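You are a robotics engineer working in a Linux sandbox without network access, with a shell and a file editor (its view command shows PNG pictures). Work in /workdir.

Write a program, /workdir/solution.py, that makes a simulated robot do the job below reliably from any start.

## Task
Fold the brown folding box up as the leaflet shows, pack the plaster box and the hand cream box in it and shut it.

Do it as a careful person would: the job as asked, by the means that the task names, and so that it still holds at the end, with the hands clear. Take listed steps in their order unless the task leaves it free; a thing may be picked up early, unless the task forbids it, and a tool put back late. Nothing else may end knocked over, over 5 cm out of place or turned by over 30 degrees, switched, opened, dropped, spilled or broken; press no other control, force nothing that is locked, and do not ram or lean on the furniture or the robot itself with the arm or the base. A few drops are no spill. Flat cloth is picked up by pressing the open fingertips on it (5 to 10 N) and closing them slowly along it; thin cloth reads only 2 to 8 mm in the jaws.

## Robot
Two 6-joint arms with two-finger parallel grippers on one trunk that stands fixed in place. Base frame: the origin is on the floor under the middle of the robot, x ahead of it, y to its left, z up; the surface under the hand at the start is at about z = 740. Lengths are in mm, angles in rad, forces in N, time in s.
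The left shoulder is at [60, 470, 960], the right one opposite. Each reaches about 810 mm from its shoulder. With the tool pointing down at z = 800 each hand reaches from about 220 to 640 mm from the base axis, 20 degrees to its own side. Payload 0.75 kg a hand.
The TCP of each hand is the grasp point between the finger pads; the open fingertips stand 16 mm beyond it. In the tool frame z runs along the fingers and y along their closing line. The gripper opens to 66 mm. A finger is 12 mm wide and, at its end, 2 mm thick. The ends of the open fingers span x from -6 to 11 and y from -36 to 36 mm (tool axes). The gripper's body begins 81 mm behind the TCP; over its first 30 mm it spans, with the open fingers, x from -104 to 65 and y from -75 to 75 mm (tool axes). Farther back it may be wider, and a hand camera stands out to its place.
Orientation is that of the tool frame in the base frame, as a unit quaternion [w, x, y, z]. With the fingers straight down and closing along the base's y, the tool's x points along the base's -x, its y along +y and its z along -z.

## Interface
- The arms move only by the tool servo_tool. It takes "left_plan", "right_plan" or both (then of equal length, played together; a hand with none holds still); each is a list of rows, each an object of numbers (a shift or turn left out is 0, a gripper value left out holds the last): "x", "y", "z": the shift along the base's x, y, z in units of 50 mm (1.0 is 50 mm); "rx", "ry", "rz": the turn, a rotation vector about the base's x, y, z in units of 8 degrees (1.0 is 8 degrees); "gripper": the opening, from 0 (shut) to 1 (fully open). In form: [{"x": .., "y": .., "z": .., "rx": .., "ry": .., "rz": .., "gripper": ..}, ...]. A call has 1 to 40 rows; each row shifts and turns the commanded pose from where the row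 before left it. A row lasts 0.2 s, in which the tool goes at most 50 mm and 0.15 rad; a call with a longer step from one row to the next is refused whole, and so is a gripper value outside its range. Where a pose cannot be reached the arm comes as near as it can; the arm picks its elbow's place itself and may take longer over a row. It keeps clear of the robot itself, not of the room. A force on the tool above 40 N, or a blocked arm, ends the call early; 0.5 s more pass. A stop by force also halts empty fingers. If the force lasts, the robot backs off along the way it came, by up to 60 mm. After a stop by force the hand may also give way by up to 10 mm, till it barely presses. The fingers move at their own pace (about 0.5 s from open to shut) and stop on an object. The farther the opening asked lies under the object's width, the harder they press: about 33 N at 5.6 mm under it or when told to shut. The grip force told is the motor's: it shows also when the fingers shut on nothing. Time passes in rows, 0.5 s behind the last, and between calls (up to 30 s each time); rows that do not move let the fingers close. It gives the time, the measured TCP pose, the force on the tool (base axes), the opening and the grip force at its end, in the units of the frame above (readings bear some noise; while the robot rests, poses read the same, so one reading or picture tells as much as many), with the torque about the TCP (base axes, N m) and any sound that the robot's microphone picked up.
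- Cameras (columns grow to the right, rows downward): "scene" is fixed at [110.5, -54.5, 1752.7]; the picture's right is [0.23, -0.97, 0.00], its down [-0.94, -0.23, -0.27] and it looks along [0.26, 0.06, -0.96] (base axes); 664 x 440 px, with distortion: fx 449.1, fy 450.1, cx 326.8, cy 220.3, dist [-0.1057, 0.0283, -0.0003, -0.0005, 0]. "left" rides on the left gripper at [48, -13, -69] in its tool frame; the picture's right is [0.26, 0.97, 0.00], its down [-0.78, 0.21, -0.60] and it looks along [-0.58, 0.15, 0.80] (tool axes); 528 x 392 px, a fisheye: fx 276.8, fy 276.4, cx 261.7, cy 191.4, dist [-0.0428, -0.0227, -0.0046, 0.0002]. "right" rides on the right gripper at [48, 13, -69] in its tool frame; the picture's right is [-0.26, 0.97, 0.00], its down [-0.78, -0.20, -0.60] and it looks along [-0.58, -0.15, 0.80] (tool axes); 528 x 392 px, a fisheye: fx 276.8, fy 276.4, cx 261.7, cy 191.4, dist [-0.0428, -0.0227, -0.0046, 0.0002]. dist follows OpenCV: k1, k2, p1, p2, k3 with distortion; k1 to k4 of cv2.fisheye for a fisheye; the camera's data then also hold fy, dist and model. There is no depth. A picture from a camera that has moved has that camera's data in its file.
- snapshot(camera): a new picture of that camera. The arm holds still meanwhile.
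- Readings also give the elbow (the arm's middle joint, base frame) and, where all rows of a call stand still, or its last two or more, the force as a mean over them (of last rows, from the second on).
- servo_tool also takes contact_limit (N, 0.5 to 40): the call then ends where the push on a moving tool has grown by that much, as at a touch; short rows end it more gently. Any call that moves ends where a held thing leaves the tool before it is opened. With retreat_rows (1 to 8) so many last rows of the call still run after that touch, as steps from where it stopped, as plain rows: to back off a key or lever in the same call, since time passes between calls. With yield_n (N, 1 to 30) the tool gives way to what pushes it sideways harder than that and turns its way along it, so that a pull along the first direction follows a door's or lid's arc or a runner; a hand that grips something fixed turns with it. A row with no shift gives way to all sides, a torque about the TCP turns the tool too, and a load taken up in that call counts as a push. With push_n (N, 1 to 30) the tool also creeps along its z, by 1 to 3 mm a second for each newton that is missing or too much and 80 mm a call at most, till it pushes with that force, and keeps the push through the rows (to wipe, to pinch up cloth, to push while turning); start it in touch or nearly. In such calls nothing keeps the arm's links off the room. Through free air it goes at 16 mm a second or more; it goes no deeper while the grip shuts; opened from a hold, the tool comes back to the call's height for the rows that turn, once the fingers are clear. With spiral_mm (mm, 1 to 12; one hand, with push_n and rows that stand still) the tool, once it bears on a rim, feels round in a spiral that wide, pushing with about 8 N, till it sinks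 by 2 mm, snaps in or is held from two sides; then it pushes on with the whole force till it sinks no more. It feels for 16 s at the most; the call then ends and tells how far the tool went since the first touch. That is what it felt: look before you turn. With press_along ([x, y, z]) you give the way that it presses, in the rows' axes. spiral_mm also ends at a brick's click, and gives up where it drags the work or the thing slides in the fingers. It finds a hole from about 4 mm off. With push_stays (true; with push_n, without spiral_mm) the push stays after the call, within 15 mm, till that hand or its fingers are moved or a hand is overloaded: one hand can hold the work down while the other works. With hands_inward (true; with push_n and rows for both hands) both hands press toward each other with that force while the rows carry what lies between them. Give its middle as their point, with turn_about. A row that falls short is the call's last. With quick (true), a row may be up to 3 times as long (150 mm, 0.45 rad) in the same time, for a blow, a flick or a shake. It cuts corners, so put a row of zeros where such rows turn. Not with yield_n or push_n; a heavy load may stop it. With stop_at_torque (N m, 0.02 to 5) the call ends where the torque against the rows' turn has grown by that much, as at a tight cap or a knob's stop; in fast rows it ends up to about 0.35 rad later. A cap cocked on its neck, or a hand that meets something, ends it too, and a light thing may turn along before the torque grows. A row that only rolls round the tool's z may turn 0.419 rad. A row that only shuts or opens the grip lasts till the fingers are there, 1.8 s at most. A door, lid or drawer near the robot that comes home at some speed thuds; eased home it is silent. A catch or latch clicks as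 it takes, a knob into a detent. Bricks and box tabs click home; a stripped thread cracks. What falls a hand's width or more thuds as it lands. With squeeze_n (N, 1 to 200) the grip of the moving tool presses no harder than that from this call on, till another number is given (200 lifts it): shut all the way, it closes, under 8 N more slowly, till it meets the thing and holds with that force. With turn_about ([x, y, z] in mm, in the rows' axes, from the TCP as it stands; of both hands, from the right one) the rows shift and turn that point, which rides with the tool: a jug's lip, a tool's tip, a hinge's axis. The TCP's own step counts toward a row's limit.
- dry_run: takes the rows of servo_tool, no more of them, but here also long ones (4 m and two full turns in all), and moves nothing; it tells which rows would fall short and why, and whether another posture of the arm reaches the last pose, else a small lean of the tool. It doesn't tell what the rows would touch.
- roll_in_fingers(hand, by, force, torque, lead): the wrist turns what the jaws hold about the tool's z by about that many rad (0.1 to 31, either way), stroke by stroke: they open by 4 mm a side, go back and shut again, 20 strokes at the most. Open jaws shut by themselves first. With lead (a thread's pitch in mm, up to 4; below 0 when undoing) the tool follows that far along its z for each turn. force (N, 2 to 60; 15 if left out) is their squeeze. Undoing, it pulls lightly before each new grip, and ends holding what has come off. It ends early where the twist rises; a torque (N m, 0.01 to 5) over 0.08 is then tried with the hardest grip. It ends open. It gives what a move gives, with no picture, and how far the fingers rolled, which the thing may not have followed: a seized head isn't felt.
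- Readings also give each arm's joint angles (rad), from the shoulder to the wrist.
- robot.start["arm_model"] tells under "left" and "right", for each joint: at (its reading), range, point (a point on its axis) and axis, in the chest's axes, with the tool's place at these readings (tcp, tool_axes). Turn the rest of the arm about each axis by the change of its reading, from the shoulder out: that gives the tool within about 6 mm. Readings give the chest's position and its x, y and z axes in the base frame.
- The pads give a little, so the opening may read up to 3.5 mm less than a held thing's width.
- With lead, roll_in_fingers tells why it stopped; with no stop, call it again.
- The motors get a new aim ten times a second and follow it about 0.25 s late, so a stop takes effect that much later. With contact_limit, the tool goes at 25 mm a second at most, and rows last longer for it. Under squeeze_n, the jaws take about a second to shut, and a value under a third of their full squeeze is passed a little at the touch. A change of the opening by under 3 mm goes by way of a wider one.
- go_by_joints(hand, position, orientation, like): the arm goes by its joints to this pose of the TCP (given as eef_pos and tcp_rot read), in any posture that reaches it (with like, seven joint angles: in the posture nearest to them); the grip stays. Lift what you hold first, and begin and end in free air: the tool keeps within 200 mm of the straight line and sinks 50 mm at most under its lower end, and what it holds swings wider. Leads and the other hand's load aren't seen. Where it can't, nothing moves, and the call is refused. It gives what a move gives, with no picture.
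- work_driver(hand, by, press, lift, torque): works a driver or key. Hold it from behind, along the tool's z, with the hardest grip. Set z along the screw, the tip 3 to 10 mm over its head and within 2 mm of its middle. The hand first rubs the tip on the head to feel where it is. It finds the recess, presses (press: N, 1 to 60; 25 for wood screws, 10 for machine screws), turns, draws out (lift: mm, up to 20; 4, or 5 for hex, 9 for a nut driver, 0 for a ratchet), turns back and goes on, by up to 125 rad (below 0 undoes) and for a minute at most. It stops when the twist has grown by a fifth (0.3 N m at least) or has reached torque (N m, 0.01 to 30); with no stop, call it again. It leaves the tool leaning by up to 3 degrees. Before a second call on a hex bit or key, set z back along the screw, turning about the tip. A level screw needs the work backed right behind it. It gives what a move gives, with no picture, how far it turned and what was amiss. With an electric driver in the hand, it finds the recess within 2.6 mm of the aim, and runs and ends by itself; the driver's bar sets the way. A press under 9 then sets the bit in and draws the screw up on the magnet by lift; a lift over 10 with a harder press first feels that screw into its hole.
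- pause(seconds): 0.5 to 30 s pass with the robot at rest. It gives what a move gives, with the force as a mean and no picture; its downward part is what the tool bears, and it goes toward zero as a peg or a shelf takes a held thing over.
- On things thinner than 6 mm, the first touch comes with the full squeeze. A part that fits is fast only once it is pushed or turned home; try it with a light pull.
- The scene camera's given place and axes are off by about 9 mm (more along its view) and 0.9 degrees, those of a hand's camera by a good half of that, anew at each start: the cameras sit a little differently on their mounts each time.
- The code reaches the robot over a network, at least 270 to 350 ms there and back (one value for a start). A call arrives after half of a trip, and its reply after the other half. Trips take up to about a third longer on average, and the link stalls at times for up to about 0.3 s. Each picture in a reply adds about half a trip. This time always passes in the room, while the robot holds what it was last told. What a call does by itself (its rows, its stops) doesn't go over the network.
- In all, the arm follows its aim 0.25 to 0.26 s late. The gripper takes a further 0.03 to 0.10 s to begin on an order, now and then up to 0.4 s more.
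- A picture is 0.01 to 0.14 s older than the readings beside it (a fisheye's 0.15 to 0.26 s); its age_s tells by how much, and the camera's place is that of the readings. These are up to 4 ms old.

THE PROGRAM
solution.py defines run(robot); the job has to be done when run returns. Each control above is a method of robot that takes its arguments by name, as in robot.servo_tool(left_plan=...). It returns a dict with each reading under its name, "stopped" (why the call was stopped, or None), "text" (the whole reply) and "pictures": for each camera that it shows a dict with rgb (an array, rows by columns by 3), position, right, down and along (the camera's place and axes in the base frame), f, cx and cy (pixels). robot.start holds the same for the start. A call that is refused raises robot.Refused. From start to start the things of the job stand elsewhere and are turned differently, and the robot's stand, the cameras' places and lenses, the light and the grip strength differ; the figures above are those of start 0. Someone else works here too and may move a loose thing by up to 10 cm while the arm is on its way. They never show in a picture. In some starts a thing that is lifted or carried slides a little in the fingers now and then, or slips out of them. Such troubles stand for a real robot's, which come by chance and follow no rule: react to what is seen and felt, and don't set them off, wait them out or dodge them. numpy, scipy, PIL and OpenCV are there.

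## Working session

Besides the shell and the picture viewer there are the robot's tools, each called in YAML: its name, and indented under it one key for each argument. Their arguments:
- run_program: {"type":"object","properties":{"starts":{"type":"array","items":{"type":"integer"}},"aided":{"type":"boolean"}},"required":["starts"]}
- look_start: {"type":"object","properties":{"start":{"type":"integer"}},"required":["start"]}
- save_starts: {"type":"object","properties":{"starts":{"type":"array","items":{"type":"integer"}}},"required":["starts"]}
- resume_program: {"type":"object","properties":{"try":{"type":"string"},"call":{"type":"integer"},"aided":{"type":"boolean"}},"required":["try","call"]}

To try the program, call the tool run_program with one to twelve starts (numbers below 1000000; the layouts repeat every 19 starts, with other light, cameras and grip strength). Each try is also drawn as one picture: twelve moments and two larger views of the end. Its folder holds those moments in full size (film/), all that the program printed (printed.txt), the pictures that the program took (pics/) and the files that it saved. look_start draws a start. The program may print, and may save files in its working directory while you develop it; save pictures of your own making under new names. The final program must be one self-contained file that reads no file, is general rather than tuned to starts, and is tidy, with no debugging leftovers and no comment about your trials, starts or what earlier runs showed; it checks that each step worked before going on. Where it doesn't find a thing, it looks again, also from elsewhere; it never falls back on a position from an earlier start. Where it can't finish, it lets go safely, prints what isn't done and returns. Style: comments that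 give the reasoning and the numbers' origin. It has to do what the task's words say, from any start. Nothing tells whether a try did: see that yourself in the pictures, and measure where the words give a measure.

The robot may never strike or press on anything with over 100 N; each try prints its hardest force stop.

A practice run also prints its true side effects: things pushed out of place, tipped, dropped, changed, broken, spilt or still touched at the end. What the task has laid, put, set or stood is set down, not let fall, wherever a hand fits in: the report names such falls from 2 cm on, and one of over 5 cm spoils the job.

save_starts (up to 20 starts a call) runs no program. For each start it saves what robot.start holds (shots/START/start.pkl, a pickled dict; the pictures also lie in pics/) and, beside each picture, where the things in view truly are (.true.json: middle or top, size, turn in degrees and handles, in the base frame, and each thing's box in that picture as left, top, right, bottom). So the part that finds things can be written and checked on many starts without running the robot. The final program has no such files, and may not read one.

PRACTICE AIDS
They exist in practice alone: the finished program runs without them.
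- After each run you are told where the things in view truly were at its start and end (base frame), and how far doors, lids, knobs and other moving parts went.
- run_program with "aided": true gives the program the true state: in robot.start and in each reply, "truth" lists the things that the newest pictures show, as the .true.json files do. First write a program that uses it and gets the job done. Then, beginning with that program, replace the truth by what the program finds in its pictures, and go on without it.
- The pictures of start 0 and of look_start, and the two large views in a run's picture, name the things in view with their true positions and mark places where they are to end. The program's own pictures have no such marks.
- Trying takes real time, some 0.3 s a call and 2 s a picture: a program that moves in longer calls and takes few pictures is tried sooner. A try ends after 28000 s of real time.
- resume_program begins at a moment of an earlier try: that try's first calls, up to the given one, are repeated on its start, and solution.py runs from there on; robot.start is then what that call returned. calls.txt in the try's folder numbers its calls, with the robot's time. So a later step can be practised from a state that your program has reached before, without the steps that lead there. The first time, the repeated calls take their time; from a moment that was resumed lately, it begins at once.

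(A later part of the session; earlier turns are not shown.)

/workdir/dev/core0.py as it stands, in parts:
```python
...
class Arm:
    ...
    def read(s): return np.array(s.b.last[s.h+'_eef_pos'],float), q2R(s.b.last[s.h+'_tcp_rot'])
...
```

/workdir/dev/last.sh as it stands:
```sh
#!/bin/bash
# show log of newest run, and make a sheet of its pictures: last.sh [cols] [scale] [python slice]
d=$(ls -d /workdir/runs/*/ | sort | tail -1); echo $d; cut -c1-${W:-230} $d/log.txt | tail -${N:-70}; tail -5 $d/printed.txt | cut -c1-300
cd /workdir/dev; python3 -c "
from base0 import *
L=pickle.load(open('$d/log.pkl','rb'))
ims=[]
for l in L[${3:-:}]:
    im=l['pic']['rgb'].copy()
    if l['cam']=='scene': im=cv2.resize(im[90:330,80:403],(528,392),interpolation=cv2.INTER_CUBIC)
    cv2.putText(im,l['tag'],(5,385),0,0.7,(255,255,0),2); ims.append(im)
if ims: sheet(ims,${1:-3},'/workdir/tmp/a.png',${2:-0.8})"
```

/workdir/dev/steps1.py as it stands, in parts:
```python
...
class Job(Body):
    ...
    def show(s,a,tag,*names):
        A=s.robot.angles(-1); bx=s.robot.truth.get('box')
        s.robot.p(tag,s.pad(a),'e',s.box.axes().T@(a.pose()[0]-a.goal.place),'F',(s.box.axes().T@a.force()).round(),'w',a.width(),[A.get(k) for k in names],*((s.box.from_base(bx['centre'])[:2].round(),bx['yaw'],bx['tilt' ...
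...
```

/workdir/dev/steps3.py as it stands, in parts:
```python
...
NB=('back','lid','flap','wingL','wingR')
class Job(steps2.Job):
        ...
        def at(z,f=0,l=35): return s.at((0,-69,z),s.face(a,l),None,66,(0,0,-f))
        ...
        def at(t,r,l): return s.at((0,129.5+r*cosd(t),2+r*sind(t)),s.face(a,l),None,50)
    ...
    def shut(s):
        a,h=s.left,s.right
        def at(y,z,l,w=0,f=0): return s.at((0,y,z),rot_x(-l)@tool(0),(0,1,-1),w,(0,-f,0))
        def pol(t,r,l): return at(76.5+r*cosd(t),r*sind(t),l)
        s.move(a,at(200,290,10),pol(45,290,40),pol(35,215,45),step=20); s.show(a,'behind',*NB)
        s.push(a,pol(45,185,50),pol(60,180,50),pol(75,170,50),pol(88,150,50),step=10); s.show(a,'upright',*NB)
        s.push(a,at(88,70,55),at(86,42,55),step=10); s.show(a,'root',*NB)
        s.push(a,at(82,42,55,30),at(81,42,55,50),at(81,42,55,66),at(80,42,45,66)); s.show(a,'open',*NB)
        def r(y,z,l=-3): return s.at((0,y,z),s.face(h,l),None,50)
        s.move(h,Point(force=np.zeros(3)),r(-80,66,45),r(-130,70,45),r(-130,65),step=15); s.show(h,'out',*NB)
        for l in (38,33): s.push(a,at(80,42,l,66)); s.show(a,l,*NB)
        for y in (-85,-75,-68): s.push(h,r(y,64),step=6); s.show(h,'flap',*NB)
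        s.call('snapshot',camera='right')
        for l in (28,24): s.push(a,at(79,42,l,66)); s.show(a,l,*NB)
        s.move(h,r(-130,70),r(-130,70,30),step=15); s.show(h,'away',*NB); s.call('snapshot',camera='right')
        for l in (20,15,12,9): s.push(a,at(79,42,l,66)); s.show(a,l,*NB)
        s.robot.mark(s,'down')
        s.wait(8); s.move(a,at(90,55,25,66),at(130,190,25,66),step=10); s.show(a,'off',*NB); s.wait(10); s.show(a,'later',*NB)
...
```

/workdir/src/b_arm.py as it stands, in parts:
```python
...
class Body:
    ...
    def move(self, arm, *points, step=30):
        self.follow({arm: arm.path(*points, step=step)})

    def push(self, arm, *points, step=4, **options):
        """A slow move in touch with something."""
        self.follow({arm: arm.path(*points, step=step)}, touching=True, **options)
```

resume_program:
  try: "052_start9"
  call: 205
  aided: true

```text
start 9: the program ran to its end; ended at 554 s after 4 calls; force stops 1, the hardest at 45 N; side effects: order box roll is still touched; order box back is still touched; picture: runs/053_start9/film.png
truly, at the start (base frame, mm): brown folding box middle [422.0, 66.0, 741.0], turned 4.0 degrees; plaster box middle [495.0, -320.0, 751.0], turned -171.0 degrees; brown folding box inside top [422.0, 68.0, 743.0], turned 4.0 degrees; hand cream box middle [576.0, -211.0, 753.0], turned 147.0 degrees; brown folding box inner wall middle [432.0, -96.0, 741.0], turned to -0.0 degrees (shut 90.0, open 0.0); brown folding box left side middle [309.0, 59.0, 741.0], turned to -0.0 degrees (shut 90.0, open 0.0); brown folding box left back ear middle [302.0, 161.0, 741.0], turned to 0.0 degrees (shut 90.0, open 0.0); brown folding box wall top middle [430.0, -67.0, 741.0],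 turned to -0.0 degrees (shut 90.0, open 0.0); brown folding box back wall middle [415.0, 169.0, 741.0], turned to -0.0 degrees (shut 90.0, open 0.0); brown folding box left front ear middle [316.0, -44.0, 741.0], turned to -0.0 degrees (shut 90.0, open 0.0); brown folding box front wall middle [428.0, -37.0, 741.0], turned to -0.0 degrees (shut 90.0, open 0.0); brown folding box left lid wing middle [307.0, 263.0, 741.0], turned to 0.0 degrees (shut 90.0, open 0.0); yellow-taped parcel middle [388.0, -435.0, 761.0], turned -93.0 degrees; brown folding box lid middle [409.0, 267.0, 741.0], turned to 0.0 degrees (shut 90.0, open 0.0); brown folding box right side middle [535.0, 73.0, 741.0], turned to -0.0 degrees (shut 90.0, open 0.0); brown folding box right back ear middle [528.0, 175.0, 741.0], turned to 0.0 degrees (shut 90.0, open 0.0)
truly, at the end (base frame, mm): brown folding box middle [393.0, 59.0, 757.0], turned 5.0 degrees; plaster box middle [495.0, -320.0, 751.0], turned -171.0 degrees; brown folding box inside top [393.0, 60.0, 759.0], turned 5.0 degrees; hand cream box middle [576.0, -211.0, 753.0], turned 147.0 degrees; brown folding box wall top middle [399.0, -23.0, 794.0], turned to 86.1 degrees (shut 90.0, open 0.0); brown folding box back wall middle [387.0, 128.0, 798.0], turned to 90.5 degrees (shut 90.0, open 0.0); brown folding box front wall middle [399.0, -21.0, 768.0], turned to 90.5 degrees (shut 90.0, open 0.0); brown folding box inner wall middle [399.0, -14.0, 770.0], turned to 93.1 degrees (shut 90.0, open 0.0); brown folding box right back ear middle [445.0, 128.0, 798.0], turned to 92.8 degrees (shut 90.0, open 0.0); brown folding box left back ear middle [330.0, 119.0, 797.0], turned to 92.9 degrees (shut 90.0, open 0.0); brown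 folding box left front ear middle [342.0, -22.0, 768.0], turned to 90.9 degrees (shut 90.0, open 0.0); brown folding box right front ear middle [456.0, -13.0, 769.0], turned to 90.8 degrees (shut 90.0, open 0.0); brown folding box lid middle [391.0, 78.0, 880.0], turned to 26.5 degrees (shut 90.0, open 0.0); brown folding box left side middle [307.0, 46.0, 783.0], turned to 90.2 degrees (shut 90.0, open 0.0); brown folding box right side middle [480.0, 61.0, 783.0], turned to 89.1 degrees (shut 90.0, open 0.0); brown folding box lid flap middle [397.0, 12.0, 934.0], turned to 54.8 degrees (shut 90.0, open 0.0)
truly, parts that move: brown folding box inner wall turns from 90 (shut) to 0 (open) degrees: -0 at the start, -0 to 98.1 on the way, 93.1 at the end; brown folding box left side turns from 90 (shut) to 0 (open) degrees: -0 at the start, -0 to 90.5 on the way, 90.2 at the end; brown folding box left back ear turns from 90 (shut) to 0 (open) degrees: 0 at the start, 0 to 94.9 on the way, 92.9 at the end; brown folding box wall top turns from 90 (shut) to 0 (open) degrees: -0 at the start, -0 to 86.1 on the way, 86.1 at the end; brown folding box back wall turns from 90 (shut) to 0 (open) degrees: -0 at the start, -0 to 90.6 on the way, 90.5 at the end; brown folding box left front ear turns from 90 (shut) to 0 (open) degrees: -0 at the start, -0 to 90.9 on the way, 90.9 at the end; brown folding box front wall turns from 90 (shut) to 0 (open) degrees: -0 at the start, -0 to 90.5 on the way, 90.5 at the end; brown folding box left lid wing turns from 90 (shut) to 0 (open) degrees: 0 at the start, 0 to 157.3 on the way, 93.5 at the end
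```

```bash
cd /workdir && N=52 W=170 dev/last.sh 4 0.7
```

```text
/workdir/runs/053_start9/
206 behind [ -0.6 252.9 123.2] e [-0.6  0.3 -0.1] F [0. 1. 1.] w 0.0 [None, 22.7, 55.8, 93.6, 93.2] [-0. -2.] 6.0 0
207 upright [  0.3  81.  150.8] e [ 0.3 -0.8  0.8] F [-2.  2.  2.] w 0.0 [66.3, 34.0, 55.6, 93.5, 93.2] [-0. -2.] 6.0 0
208 root [-1.2 84.8 43.1] e [-1.2 -1.1  1.1] F [-2.  3.  1.] w 0.0 [80.8, 26.7, None, 93.5, 93.2] [-0. -2.] 5.0 0
209    ! stopped in row 9 (right hand): the force on the tool passed its limit at 45 N (the readings are from after the stop); the commanded pose is now the measured one
209 EXC Trouble('stopped in row 9 (right hand): the force on the tool passed its limit at 45 N (the readings are from after the stop); the commanded pose is now the measu
```

```bash
cd /workdir && python3 - <<'E'
p='/workdir/dev/steps3.py'; s=open(p).read()
a=s.index("        s.move(a,at(200,290,10)"); b=s.index("        def r(y,z,l=-3)")
s=s[:a]+'''        s.move(a,at(230,290,10,66),at(300,200,40,66),at(215,40,55,66),step=20); s.show(a,'behind',*NB)
        for y in (150,120,95): s.push(a,at(y,40,55,66),step=8); s.show(a,y,*NB)
        s.push(a,at(81,42,45,66)); s.show(a,'open',*NB)
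'''+s[b:]
open(p,'w').write(s)
E
```

```text
(no output)
```

resume_program:
  try: "052_start9"
  call: 205
  aided: true

```text
start 9: the program ran to its end; ended at 599 s after 25 calls; force stops 0; side effects: none; picture: runs/054_start9/film.png
truly, at the start (base frame, mm): brown folding box middle [422.0, 66.0, 741.0], turned 4.0 degrees; plaster box middle [495.0, -320.0, 751.0], turned -171.0 degrees; brown folding box inside top [422.0, 68.0, 743.0], turned 4.0 degrees; hand cream box middle [576.0, -211.0, 753.0], turned 147.0 degrees; brown folding box inner wall middle [432.0, -96.0, 741.0], turned to -0.0 degrees (shut 90.0, open 0.0); brown folding box left side middle [309.0, 59.0, 741.0], turned to -0.0 degrees (shut 90.0, open 0.0); brown folding box left back ear middle [302.0, 161.0, 741.0], turned to 0.0 degrees (shut 90.0, open 0.0); brown folding box wall top middle [430.0, -67.0, 741.0], turned to -0.0 degrees (shut 90.0, open 0.0); brown folding box back wall middle [415.0, 169.0, 741.0], turned to -0.0 degrees (shut 90.0, open 0.0); brown folding box left front ear middle [316.0, -44.0, 741.0], turned to -0.0 degrees (shut 90.0, open 0.0); brown folding box front wall middle [428.0, -37.0, 741.0], turned to -0.0 degrees (shut 90.0, open 0.0); brown folding box left lid wing middle [307.0, 263.0, 741.0], turned to 0.0 degrees (shut 90.0, open 0.0); yellow-taped parcel middle [388.0, -435.0, 761.0], turned -93.0 degrees; brown folding box lid middle [409.0, 267.0, 741.0], turned to 0.0 degrees (shut 90.0, open 0.0); brown folding box right side middle [535.0, 73.0, 741.0], turned to -0.0 degrees (shut 90.0, open 0.0); brown folding box right back ear middle [528.0, 175.0, 741.0], turned to 0.0 degrees (shut 90.0, open 0.0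)
truly, at the end (base frame, mm): brown folding box middle [386.0, 22.0, 741.0], turned 5.0 degrees; plaster box middle [495.0, -320.0, 751.0], turned -171.0 degrees; brown folding box inside top [386.0, 24.0, 743.0], turned 5.0 degrees; hand cream box middle [576.0, -211.0, 753.0], turned 147.0 degrees; brown folding box wall top middle [392.0, -51.0, 795.0], turned to 82.4 degrees (shut 90.0, open 0.0); brown folding box front wall middle [393.0, -54.0, 768.0], turned to 89.5 degrees (shut 90.0, open 0.0); brown folding box inner wall middle [392.0, -47.0, 769.0], turned to 96.8 degrees (shut 90.0, open 0.0); brown folding box right front ear middle [450.0, -46.0, 768.0], turned to 89.6 degrees (shut 90.0, open 0.0); brown folding box lid flap middle [381.0, 78.0, 933.0], turned to 47.0 degrees (shut 90.0, open 0.0); brown folding box lid middle [378.0, 114.0, 853.0], turned to 51.9 degrees (shut 90.0, open 0.0); brown folding box right side middle [472.0, 30.0, 768.0], turned to 89.2 degrees (shut 90.0, open 0.0); brown folding box left side middle [300.0, 15.0, 768.0], turned to 90.4 degrees (shut 90.0, open 0.0); brown folding box right lid wing middle [460.0, 101.0, 851.0], turned to 93.0 degrees (shut 90.0, open 0.0); brown folding box left lid wing middle [299.0, 87.0, 851.0], turned to 93.5 degrees (shut 90.0, open 0.0); brown folding box right back ear middle [436.0, 102.0, 768.0], turned to 86.7 degrees (shut 90.0, open 0.0); brown folding box left back ear middle [322.0, 91.0, 768.0], turned to 87.7 degrees (shut 90.0, open 0.0)
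truly, parts that move: brown folding box inner wall turns from 90 (shut) to 0 (open) degrees: -0 at the start, -0 to 97.1 on the way, 96.8 at the end; brown folding box left side turns from 90 (shut) to 0 (open) degrees: -0 at the start, -0 to 90.4 on the way, 90.4 at the end; brown folding box left back ear turns from 90 (shut) to 0 (open) degrees: 0 at the start, 0 to 90 on the way, 87.7 at the end; brown folding box wall top turns from 90 (shut) to 0 (open) degrees: -0 at the start, -0 to 82.4 on the way, 82.4 at the end; brown folding box back wall turns from 90 (shut) to 0 (open) degrees: -0 at the start, -0 to 90.5 on the way, 90.5 at the end; brown folding box left front ear turns from 90 (shut) to 0 (open) degrees: -0 at the start, -0 to -0 on the way, -0 at the end; brown folding box front wall turns from 90 (shut) to 0 (open) degrees: -0 at the start, -0 to 90.3 on the way, 89.5 at the end; brown folding box left lid wing turns from 90 (shut) to 0 (open) degrees: 0 at the start, 0 to 93.6 on the way, 93.5 at the end
```

```bash
cd /workdir && N=52 W=170 dev/last.sh 4 0.7
```

```text
/workdir/runs/054_start9/
206 behind [ -0.8 214.6  40.4] e [-0.8 -0.5  0.3] F [-2.  1.  1.] w 65.6 [34.2, 22.7, 55.8, 93.6, 93.2] [-0. -2.] 6.0 0
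207 150 [  0.7 149.7  39.8] e [ 0.8 -0.2 -0.2] F [-2.  2.  2.] w 65.6 [57.1, 27.7, None, 93.6, 93.2] [-0. -2.] 6.0 0
208 120 [ -0.2 120.1  40. ] e [-0.1  0.1 -0. ] F [-2.  2.  1.] w 65.6 [73.7, 31.2, None, 93.5, 93.2] [-0. -2.] 6.0 0
209 95 [ 0.7 96.2 39.5] e [ 0.6  1.1 -0.5] F [-2.  4.  1.] w 65.6 [87.1, 32.8, None, 93.5, 93.2] [-0. -2.] 6.0 0
210 open [ 2.1 81.7 42.6] e [2.1 0.9 0.7] F [-0.  2. -1.] w 65.6 [90.5, 50.9, 55.5, 93.5, 93.2] [-0. -2.] 6.0 1
211 out [   0.8 -129.    64.5] e [ 0.8  1.  -0.5] F [-3. -3.  1.] w 49.9 [90.5, 46.2, 55.5, 93.5, 93.1] [ 0. -7.] 6.0 0
212 38 [ 1.9 78.3 46.2] e [ 2.  -1.5  4.5] F [1. 2. 1.] w 65.9 [90.5, 51.7, 55.5, 93.5, 93.1] [  1. -11.] 6.0 0
213 33 [ 2.2 77.9 45.4] e [ 2.3 -1.8  3.8] F [-2.  2.  4.] w 65.9 [90.5, 57.2, 55.5, 93.5, 93.1] [  1. -13.] 6.0 0
214 flap [  3.2 -89.   62.8] e [ 3.2 -4.  -1.2] F [-4. -9.  1.] w 50.0 [90.4, 58.9, 97.3, 93.5, 93.1] [  1. -14.] 6.0 0
215 flap [  7.3 -86.4  62. ] e [  7.3 -11.4  -1.9] F [ -7. -18.   1.] w 50.1 [87.2, 62.6, 97.1, 93.5, 93.1] [  5. -13.] 6.0 0
216 flap [ 10.8 -83.8  61.5] e [ 10.8 -15.8  -2.4] F [ -8. -21.   2.] w 50.0 [84.3, 65.5, 100.8, 93.5, 93.1] [  8. -12.] 6.0 0
218 28 [ 8.9 85.9 48.4] e [9.2 7.  6.7] F [-6. 22. 16.] w 64.3 [84.1, 66.1, 100.8, 93.5, 93.0] [  9. -12.] 6.0 0
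219 24 [11.1 86.4 51.9] e [11.3  7.7 10.3] F [-7. 24. 19.] w 64.1 [84.9, 65.9, 100.8, 93.5, 93.0] [ 10. -14.] 6.0 0
220 away [   0.4 -129.9   70.5] e [0.4 0.1 0.5] F [ 3.  2. -2.] w 50.0 [90.5, 70.6, 58.7, 93.5, 93.0] [  2. -15.] 5.0 0
222 20 [ 1.9 77.2 43.7] e [ 2.  -1.6  2.1] F [-1.  2.  2.] w 65.8 [90.5, 76.3, 58.7, 93.5, 93.0] [  2. -15.] 5.0 0
223 15 [ 1.7 77.9 44.5] e [ 2.1 -1.   2.9] F [-2.  3.  2.] w 65.8 [90.5, 81.9, 58.6, 93.5, 93.0] [  1. -16.] 5.0 0
224 12 [ 2.2 77.3 46. ] e [ 2.3 -1.6  4.3] F [-1.  4.  4.] w 65.7 [90.5, 84.1, 49.0, 93.5, 93.0] [  1. -17.] 5.0 0
225 9 [ 2.4 76.5 48.5] e [ 2.4 -2.5  7. ] F [-2.  6.  7.] w 65.6 [90.5, 85.0, 42.5, 93.5, 93.0] [  1. -18.] 5.0 0
225 MARK down
227 off [  0.8 128.5 190.7] e [ 0.9 -1.5  0.8] F [-1. -0. -2.] w 65.6 [None, 51.9, 47.0, 93.5, 93.0] [ -3. -39.] 5.0 0
228 later [  2.2 128.6 194.3] e [ 2.2 -1.3  4.5] F [ 1. -1. -1.] w 65.6 [None, 51.9, 47.0, 93.5, 93.0] [ -3. -39.] 5.0 0
230 LOOK {'front wall': 89.5, 'wall top': 82.4, 'inner wall': 96.8, 'back wall': 46.8, 'lid': 51.9, 'flap': 47.0, 'near side': 90.4, 'near front ear': 89.6, 'near back ea
230 MARK shut
```

```bash
cd /workdir && python3 - <<'E'
p='/workdir/dev/steps3.py'; s=open(p).read()
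s=s.replace("def r(y,z,l=-3)","def r(y,z,l=20)").replace("for y in (-85,-75,-68): s.push(h,r(y,64)","for y in (-95,-85,-75,-69): s.push(h,r(y,63)").replace("for l in (28,24)","for l in (28,22)")
open(p,'w').write(s)
E
```

```text
(no output)
```

resume_program:
  try: "052_start9"
  call: 205
  aided: true

```text
start 9: the program ran to its end; ended at 599 s after 26 calls; force stops 0; side effects: none; picture: runs/055_start9/film.png
truly, at the start (base frame, mm): brown folding box middle [422.0, 66.0, 741.0], turned 4.0 degrees; plaster box middle [495.0, -320.0, 751.0], turned -171.0 degrees; brown folding box inside top [422.0, 68.0, 743.0], turned 4.0 degrees; hand cream box middle [576.0, -211.0, 753.0], turned 147.0 degrees; brown folding box inner wall middle [432.0, -96.0, 741.0], turned to -0.0 degrees (shut 90.0, open 0.0); brown folding box left side middle [309.0, 59.0, 741.0], turned to -0.0 degrees (shut 90.0, open 0.0); brown folding box left back ear middle [302.0, 161.0, 741.0], turned to 0.0 degrees (shut 90.0, open 0.0); brown folding box wall top middle [430.0, -67.0, 741.0], turned to -0.0 degrees (shut 90.0, open 0.0); brown folding box back wall middle [415.0, 169.0, 741.0], turned to -0.0 degrees (shut 90.0, open 0.0); brown folding box left front ear middle [316.0, -44.0, 741.0], turned to -0.0 degrees (shut 90.0, open 0.0); brown folding box front wall middle [428.0, -37.0, 741.0], turned to -0.0 degrees (shut 90.0, open 0.0); brown folding box left lid wing middle [307.0, 263.0, 741.0], turned to 0.0 degrees (shut 90.0, open 0.0); yellow-taped parcel middle [388.0, -435.0, 761.0], turned -93.0 degrees; brown folding box lid middle [409.0, 267.0, 741.0], turned to 0.0 degrees (shut 90.0, open 0.0); brown folding box right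 side middle [535.0, 73.0, 741.0], turned to -0.0 degrees (shut 90.0, open 0.0); brown folding box right back ear middle [528.0, 175.0, 741.0], turned to 0.0 degrees (shut 90.0, open 0.0)
truly, at the end (base frame, mm): brown folding box middle [388.0, 21.0, 741.0], turned 6.0 degrees; plaster box middle [495.0, -320.0, 751.0], turned -171.0 degrees; brown folding box inside top [388.0, 22.0, 743.0], turned 6.0 degrees; hand cream box middle [576.0, -211.0, 753.0], turned 147.0 degrees; brown folding box wall top middle [395.0, -52.0, 795.0], turned to 83.4 degrees (shut 90.0, open 0.0); brown folding box front wall middle [396.0, -56.0, 768.0], turned to 89.5 degrees (shut 90.0, open 0.0); brown folding box inner wall middle [395.0, -49.0, 769.0], turned to 95.8 degrees (shut 90.0, open 0.0); brown folding box right front ear middle [453.0, -47.0, 768.0], turned to 89.6 degrees (shut 90.0, open 0.0); brown folding box lid flap middle [382.0, 78.0, 933.0], turned to 47.6 degrees (shut 90.0, open 0.0); brown folding box lid middle [379.0, 113.0, 853.0], turned to 51.5 degrees (shut 90.0, open 0.0); brown folding box right side middle [474.0, 29.0, 768.0], turned to 89.2 degrees (shut 90.0, open 0.0); brown folding box left side middle [302.0, 12.0, 768.0], turned to 90.4 degrees (shut 90.0, open 0.0); brown folding box right lid wing middle [461.0, 101.0, 851.0], turned to 92.8 degrees (shut 90.0, open 0.0); brown folding box left lid wing middle [300.0, 85.0, 851.0], turned to 93.5 degrees (shut 90.0, open 0.0); brown folding box left back ear middle [324.0, 89.0, 768.0], turned to 87.7 degrees (shut 90.0, open 0.0); brown folding box right back ear middle [438.0, 101.0, 768.0], turned to 86.7 degrees (shut 90.0, open 0.0)
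truly, parts that move: brown folding box inner wall turns from 90 (shut) to 0 (open) degrees: -0 at the start, -0 to 97.1 on the way, 95.8 at the end; brown folding box left side turns from 90 (shut) to 0 (open) degrees: -0 at the start, -0 to 90.4 on the way, 90.4 at the end; brown folding box left back ear turns from 90 (shut) to 0 (open) degrees: 0 at the start, 0 to 90.4 on the way, 87.7 at the end; brown folding box wall top turns from 90 (shut) to 0 (open) degrees: -0 at the start, -0 to 83.4 on the way, 83.4 at the end; brown folding box back wall turns from 90 (shut) to 0 (open) degrees: -0 at the start, -0 to 90.5 on the way, 90.5 at the end; brown folding box left front ear turns from 90 (shut) to 0 (open) degrees: -0 at the start, -0 to -0 on the way, -0 at the end; brown folding box front wall turns from 90 (shut) to 0 (open) degrees: -0 at the start, -0 to 90.6 on the way, 89.5 at the end; brown folding box left lid wing turns from 90 (shut) to 0 (open) degrees: 0 at the start, 0 to 93.6 on the way, 93.5 at the end
```

```bash
cd /workdir && N=18 W=170 dev/last.sh 4 0.7
```

```text
/workdir/runs/055_start9/
212 38 [ 1.5 78.1 45.8] e [ 1.5 -1.5  4.2] F [1. 2. 0.] w 65.7 [90.5, 52.8, 55.5, 93.5, 93.1] [  0. -10.] 6.0 0
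213 33 [ 1.3 77.5 45.4] e [ 1.6 -2.3  3.7] F [-2.  1.  3.] w 66.0 [90.5, 58.8, 55.5, 93.5, 93.1] [  1. -12.] 6.0 0
214 flap [  1.5 -96.9  61.3] e [ 1.5 -1.9 -1.7] F [-4. -5. -1.] w 49.9 [90.5, 59.5, 59.3, 93.5, 93.1] [  1. -13.] 6.0 0
215 flap [  2.4 -92.6  56.7] e [ 2.5 -7.6 -6.2] F [-4. -8. -2.] w 50.1 [90.5, 58.6, 70.0, 93.5, 93.1] [  1. -13.] 6.0 0
216 flap [  4.7 -86.5  56.9] e [  4.7 -11.6  -6. ] F [ -6. -13.   0.] w 50.2 [90.5, 56.3, 80.0, 93.5, 93.1] [  3. -13.] 6.0 0
217 flap [  7.1 -83.7  57.4] e [  7.1 -14.7  -5.5] F [ -8. -19.   3.] w 50.6 [90.5, 55.7, 82.8, 93.5, 93.1] [  5. -12.] 6.0 0
219 28 [ 7.7 80.7 50.4] e [7.8 2.  8.9] F [-3. 12. 12.] w 65.1 [90.5, 57.5, 88.9, 93.5, 93.1] [  7. -12.] 6.0 0
220 22 [ 5.9 75.7 51.7] e [ 6.3 -3.  10.5] F [-1.  3.  7.] w 66.2 [90.5, 63.2, 114.7, 93.5, 93.1] [  5. -18.] 5.0 0
221 away [  -0.4 -129.6   70.4] e [-0.3  0.4  0.4] F [ 4.  3. -1.] w 50.1 [86.5, 74.2, 60.9, 93.5, 92.8] [  3. -22.] 6.0 0
223 20 [ 2.  76.8 45.1] e [ 2.3 -2.   3.5] F [-1.  1.  4.] w 65.9 [86.4, 78.0, 60.8, 93.5, 92.8] [  3. -22.] 6.0 0
224 15 [ 2.2 77.2 45.1] e [ 2.3 -1.7  3.3] F [-1.  1.  3.] w 65.9 [87.0, 84.2, 58.6, 93.5, 92.8] [  3. -22.] 6.0 0
225 12 [ 2.  76.1 46.3] e [ 2.2 -2.8  4.8] F [-1.  2.  5.] w 65.9 [88.6, 84.8, 51.8, 93.5, 92.8] [  3. -22.] 6.0 0
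226 9 [ 2.1 74.7 47.8] e [ 2.2 -4.1  6.5] F [-2.  3.  7.] w 65.9 [90.5, 84.6, 45.6, 93.5, 92.8] [  3. -22.] 6.0 0
226 MARK down
228 off [  0.4 129.  190.7] e [ 0.4 -0.9  0.8] F [-1. -1. -2.] w 65.6 [None, 51.5, 47.6, 93.5, 92.8] [ -1. -41.] 6.0 0
229 later [  2.1 128.9 194.7] e [ 2.1 -1.   5. ] F [ 1. -0. -1.] w 65.6 [None, 51.5, 47.6, 93.5, 92.8] [ -1. -41.] 6.0 0
231 LOOK {'front wall': 89.5, 'wall top': 83.4, 'inner wall': 95.8, 'back wall': 46.8, 'lid': 51.5, 'flap': 47.6, 'near side': 90.4, 'near front ear': 89.6, 'near back ea
231 MARK shut
```

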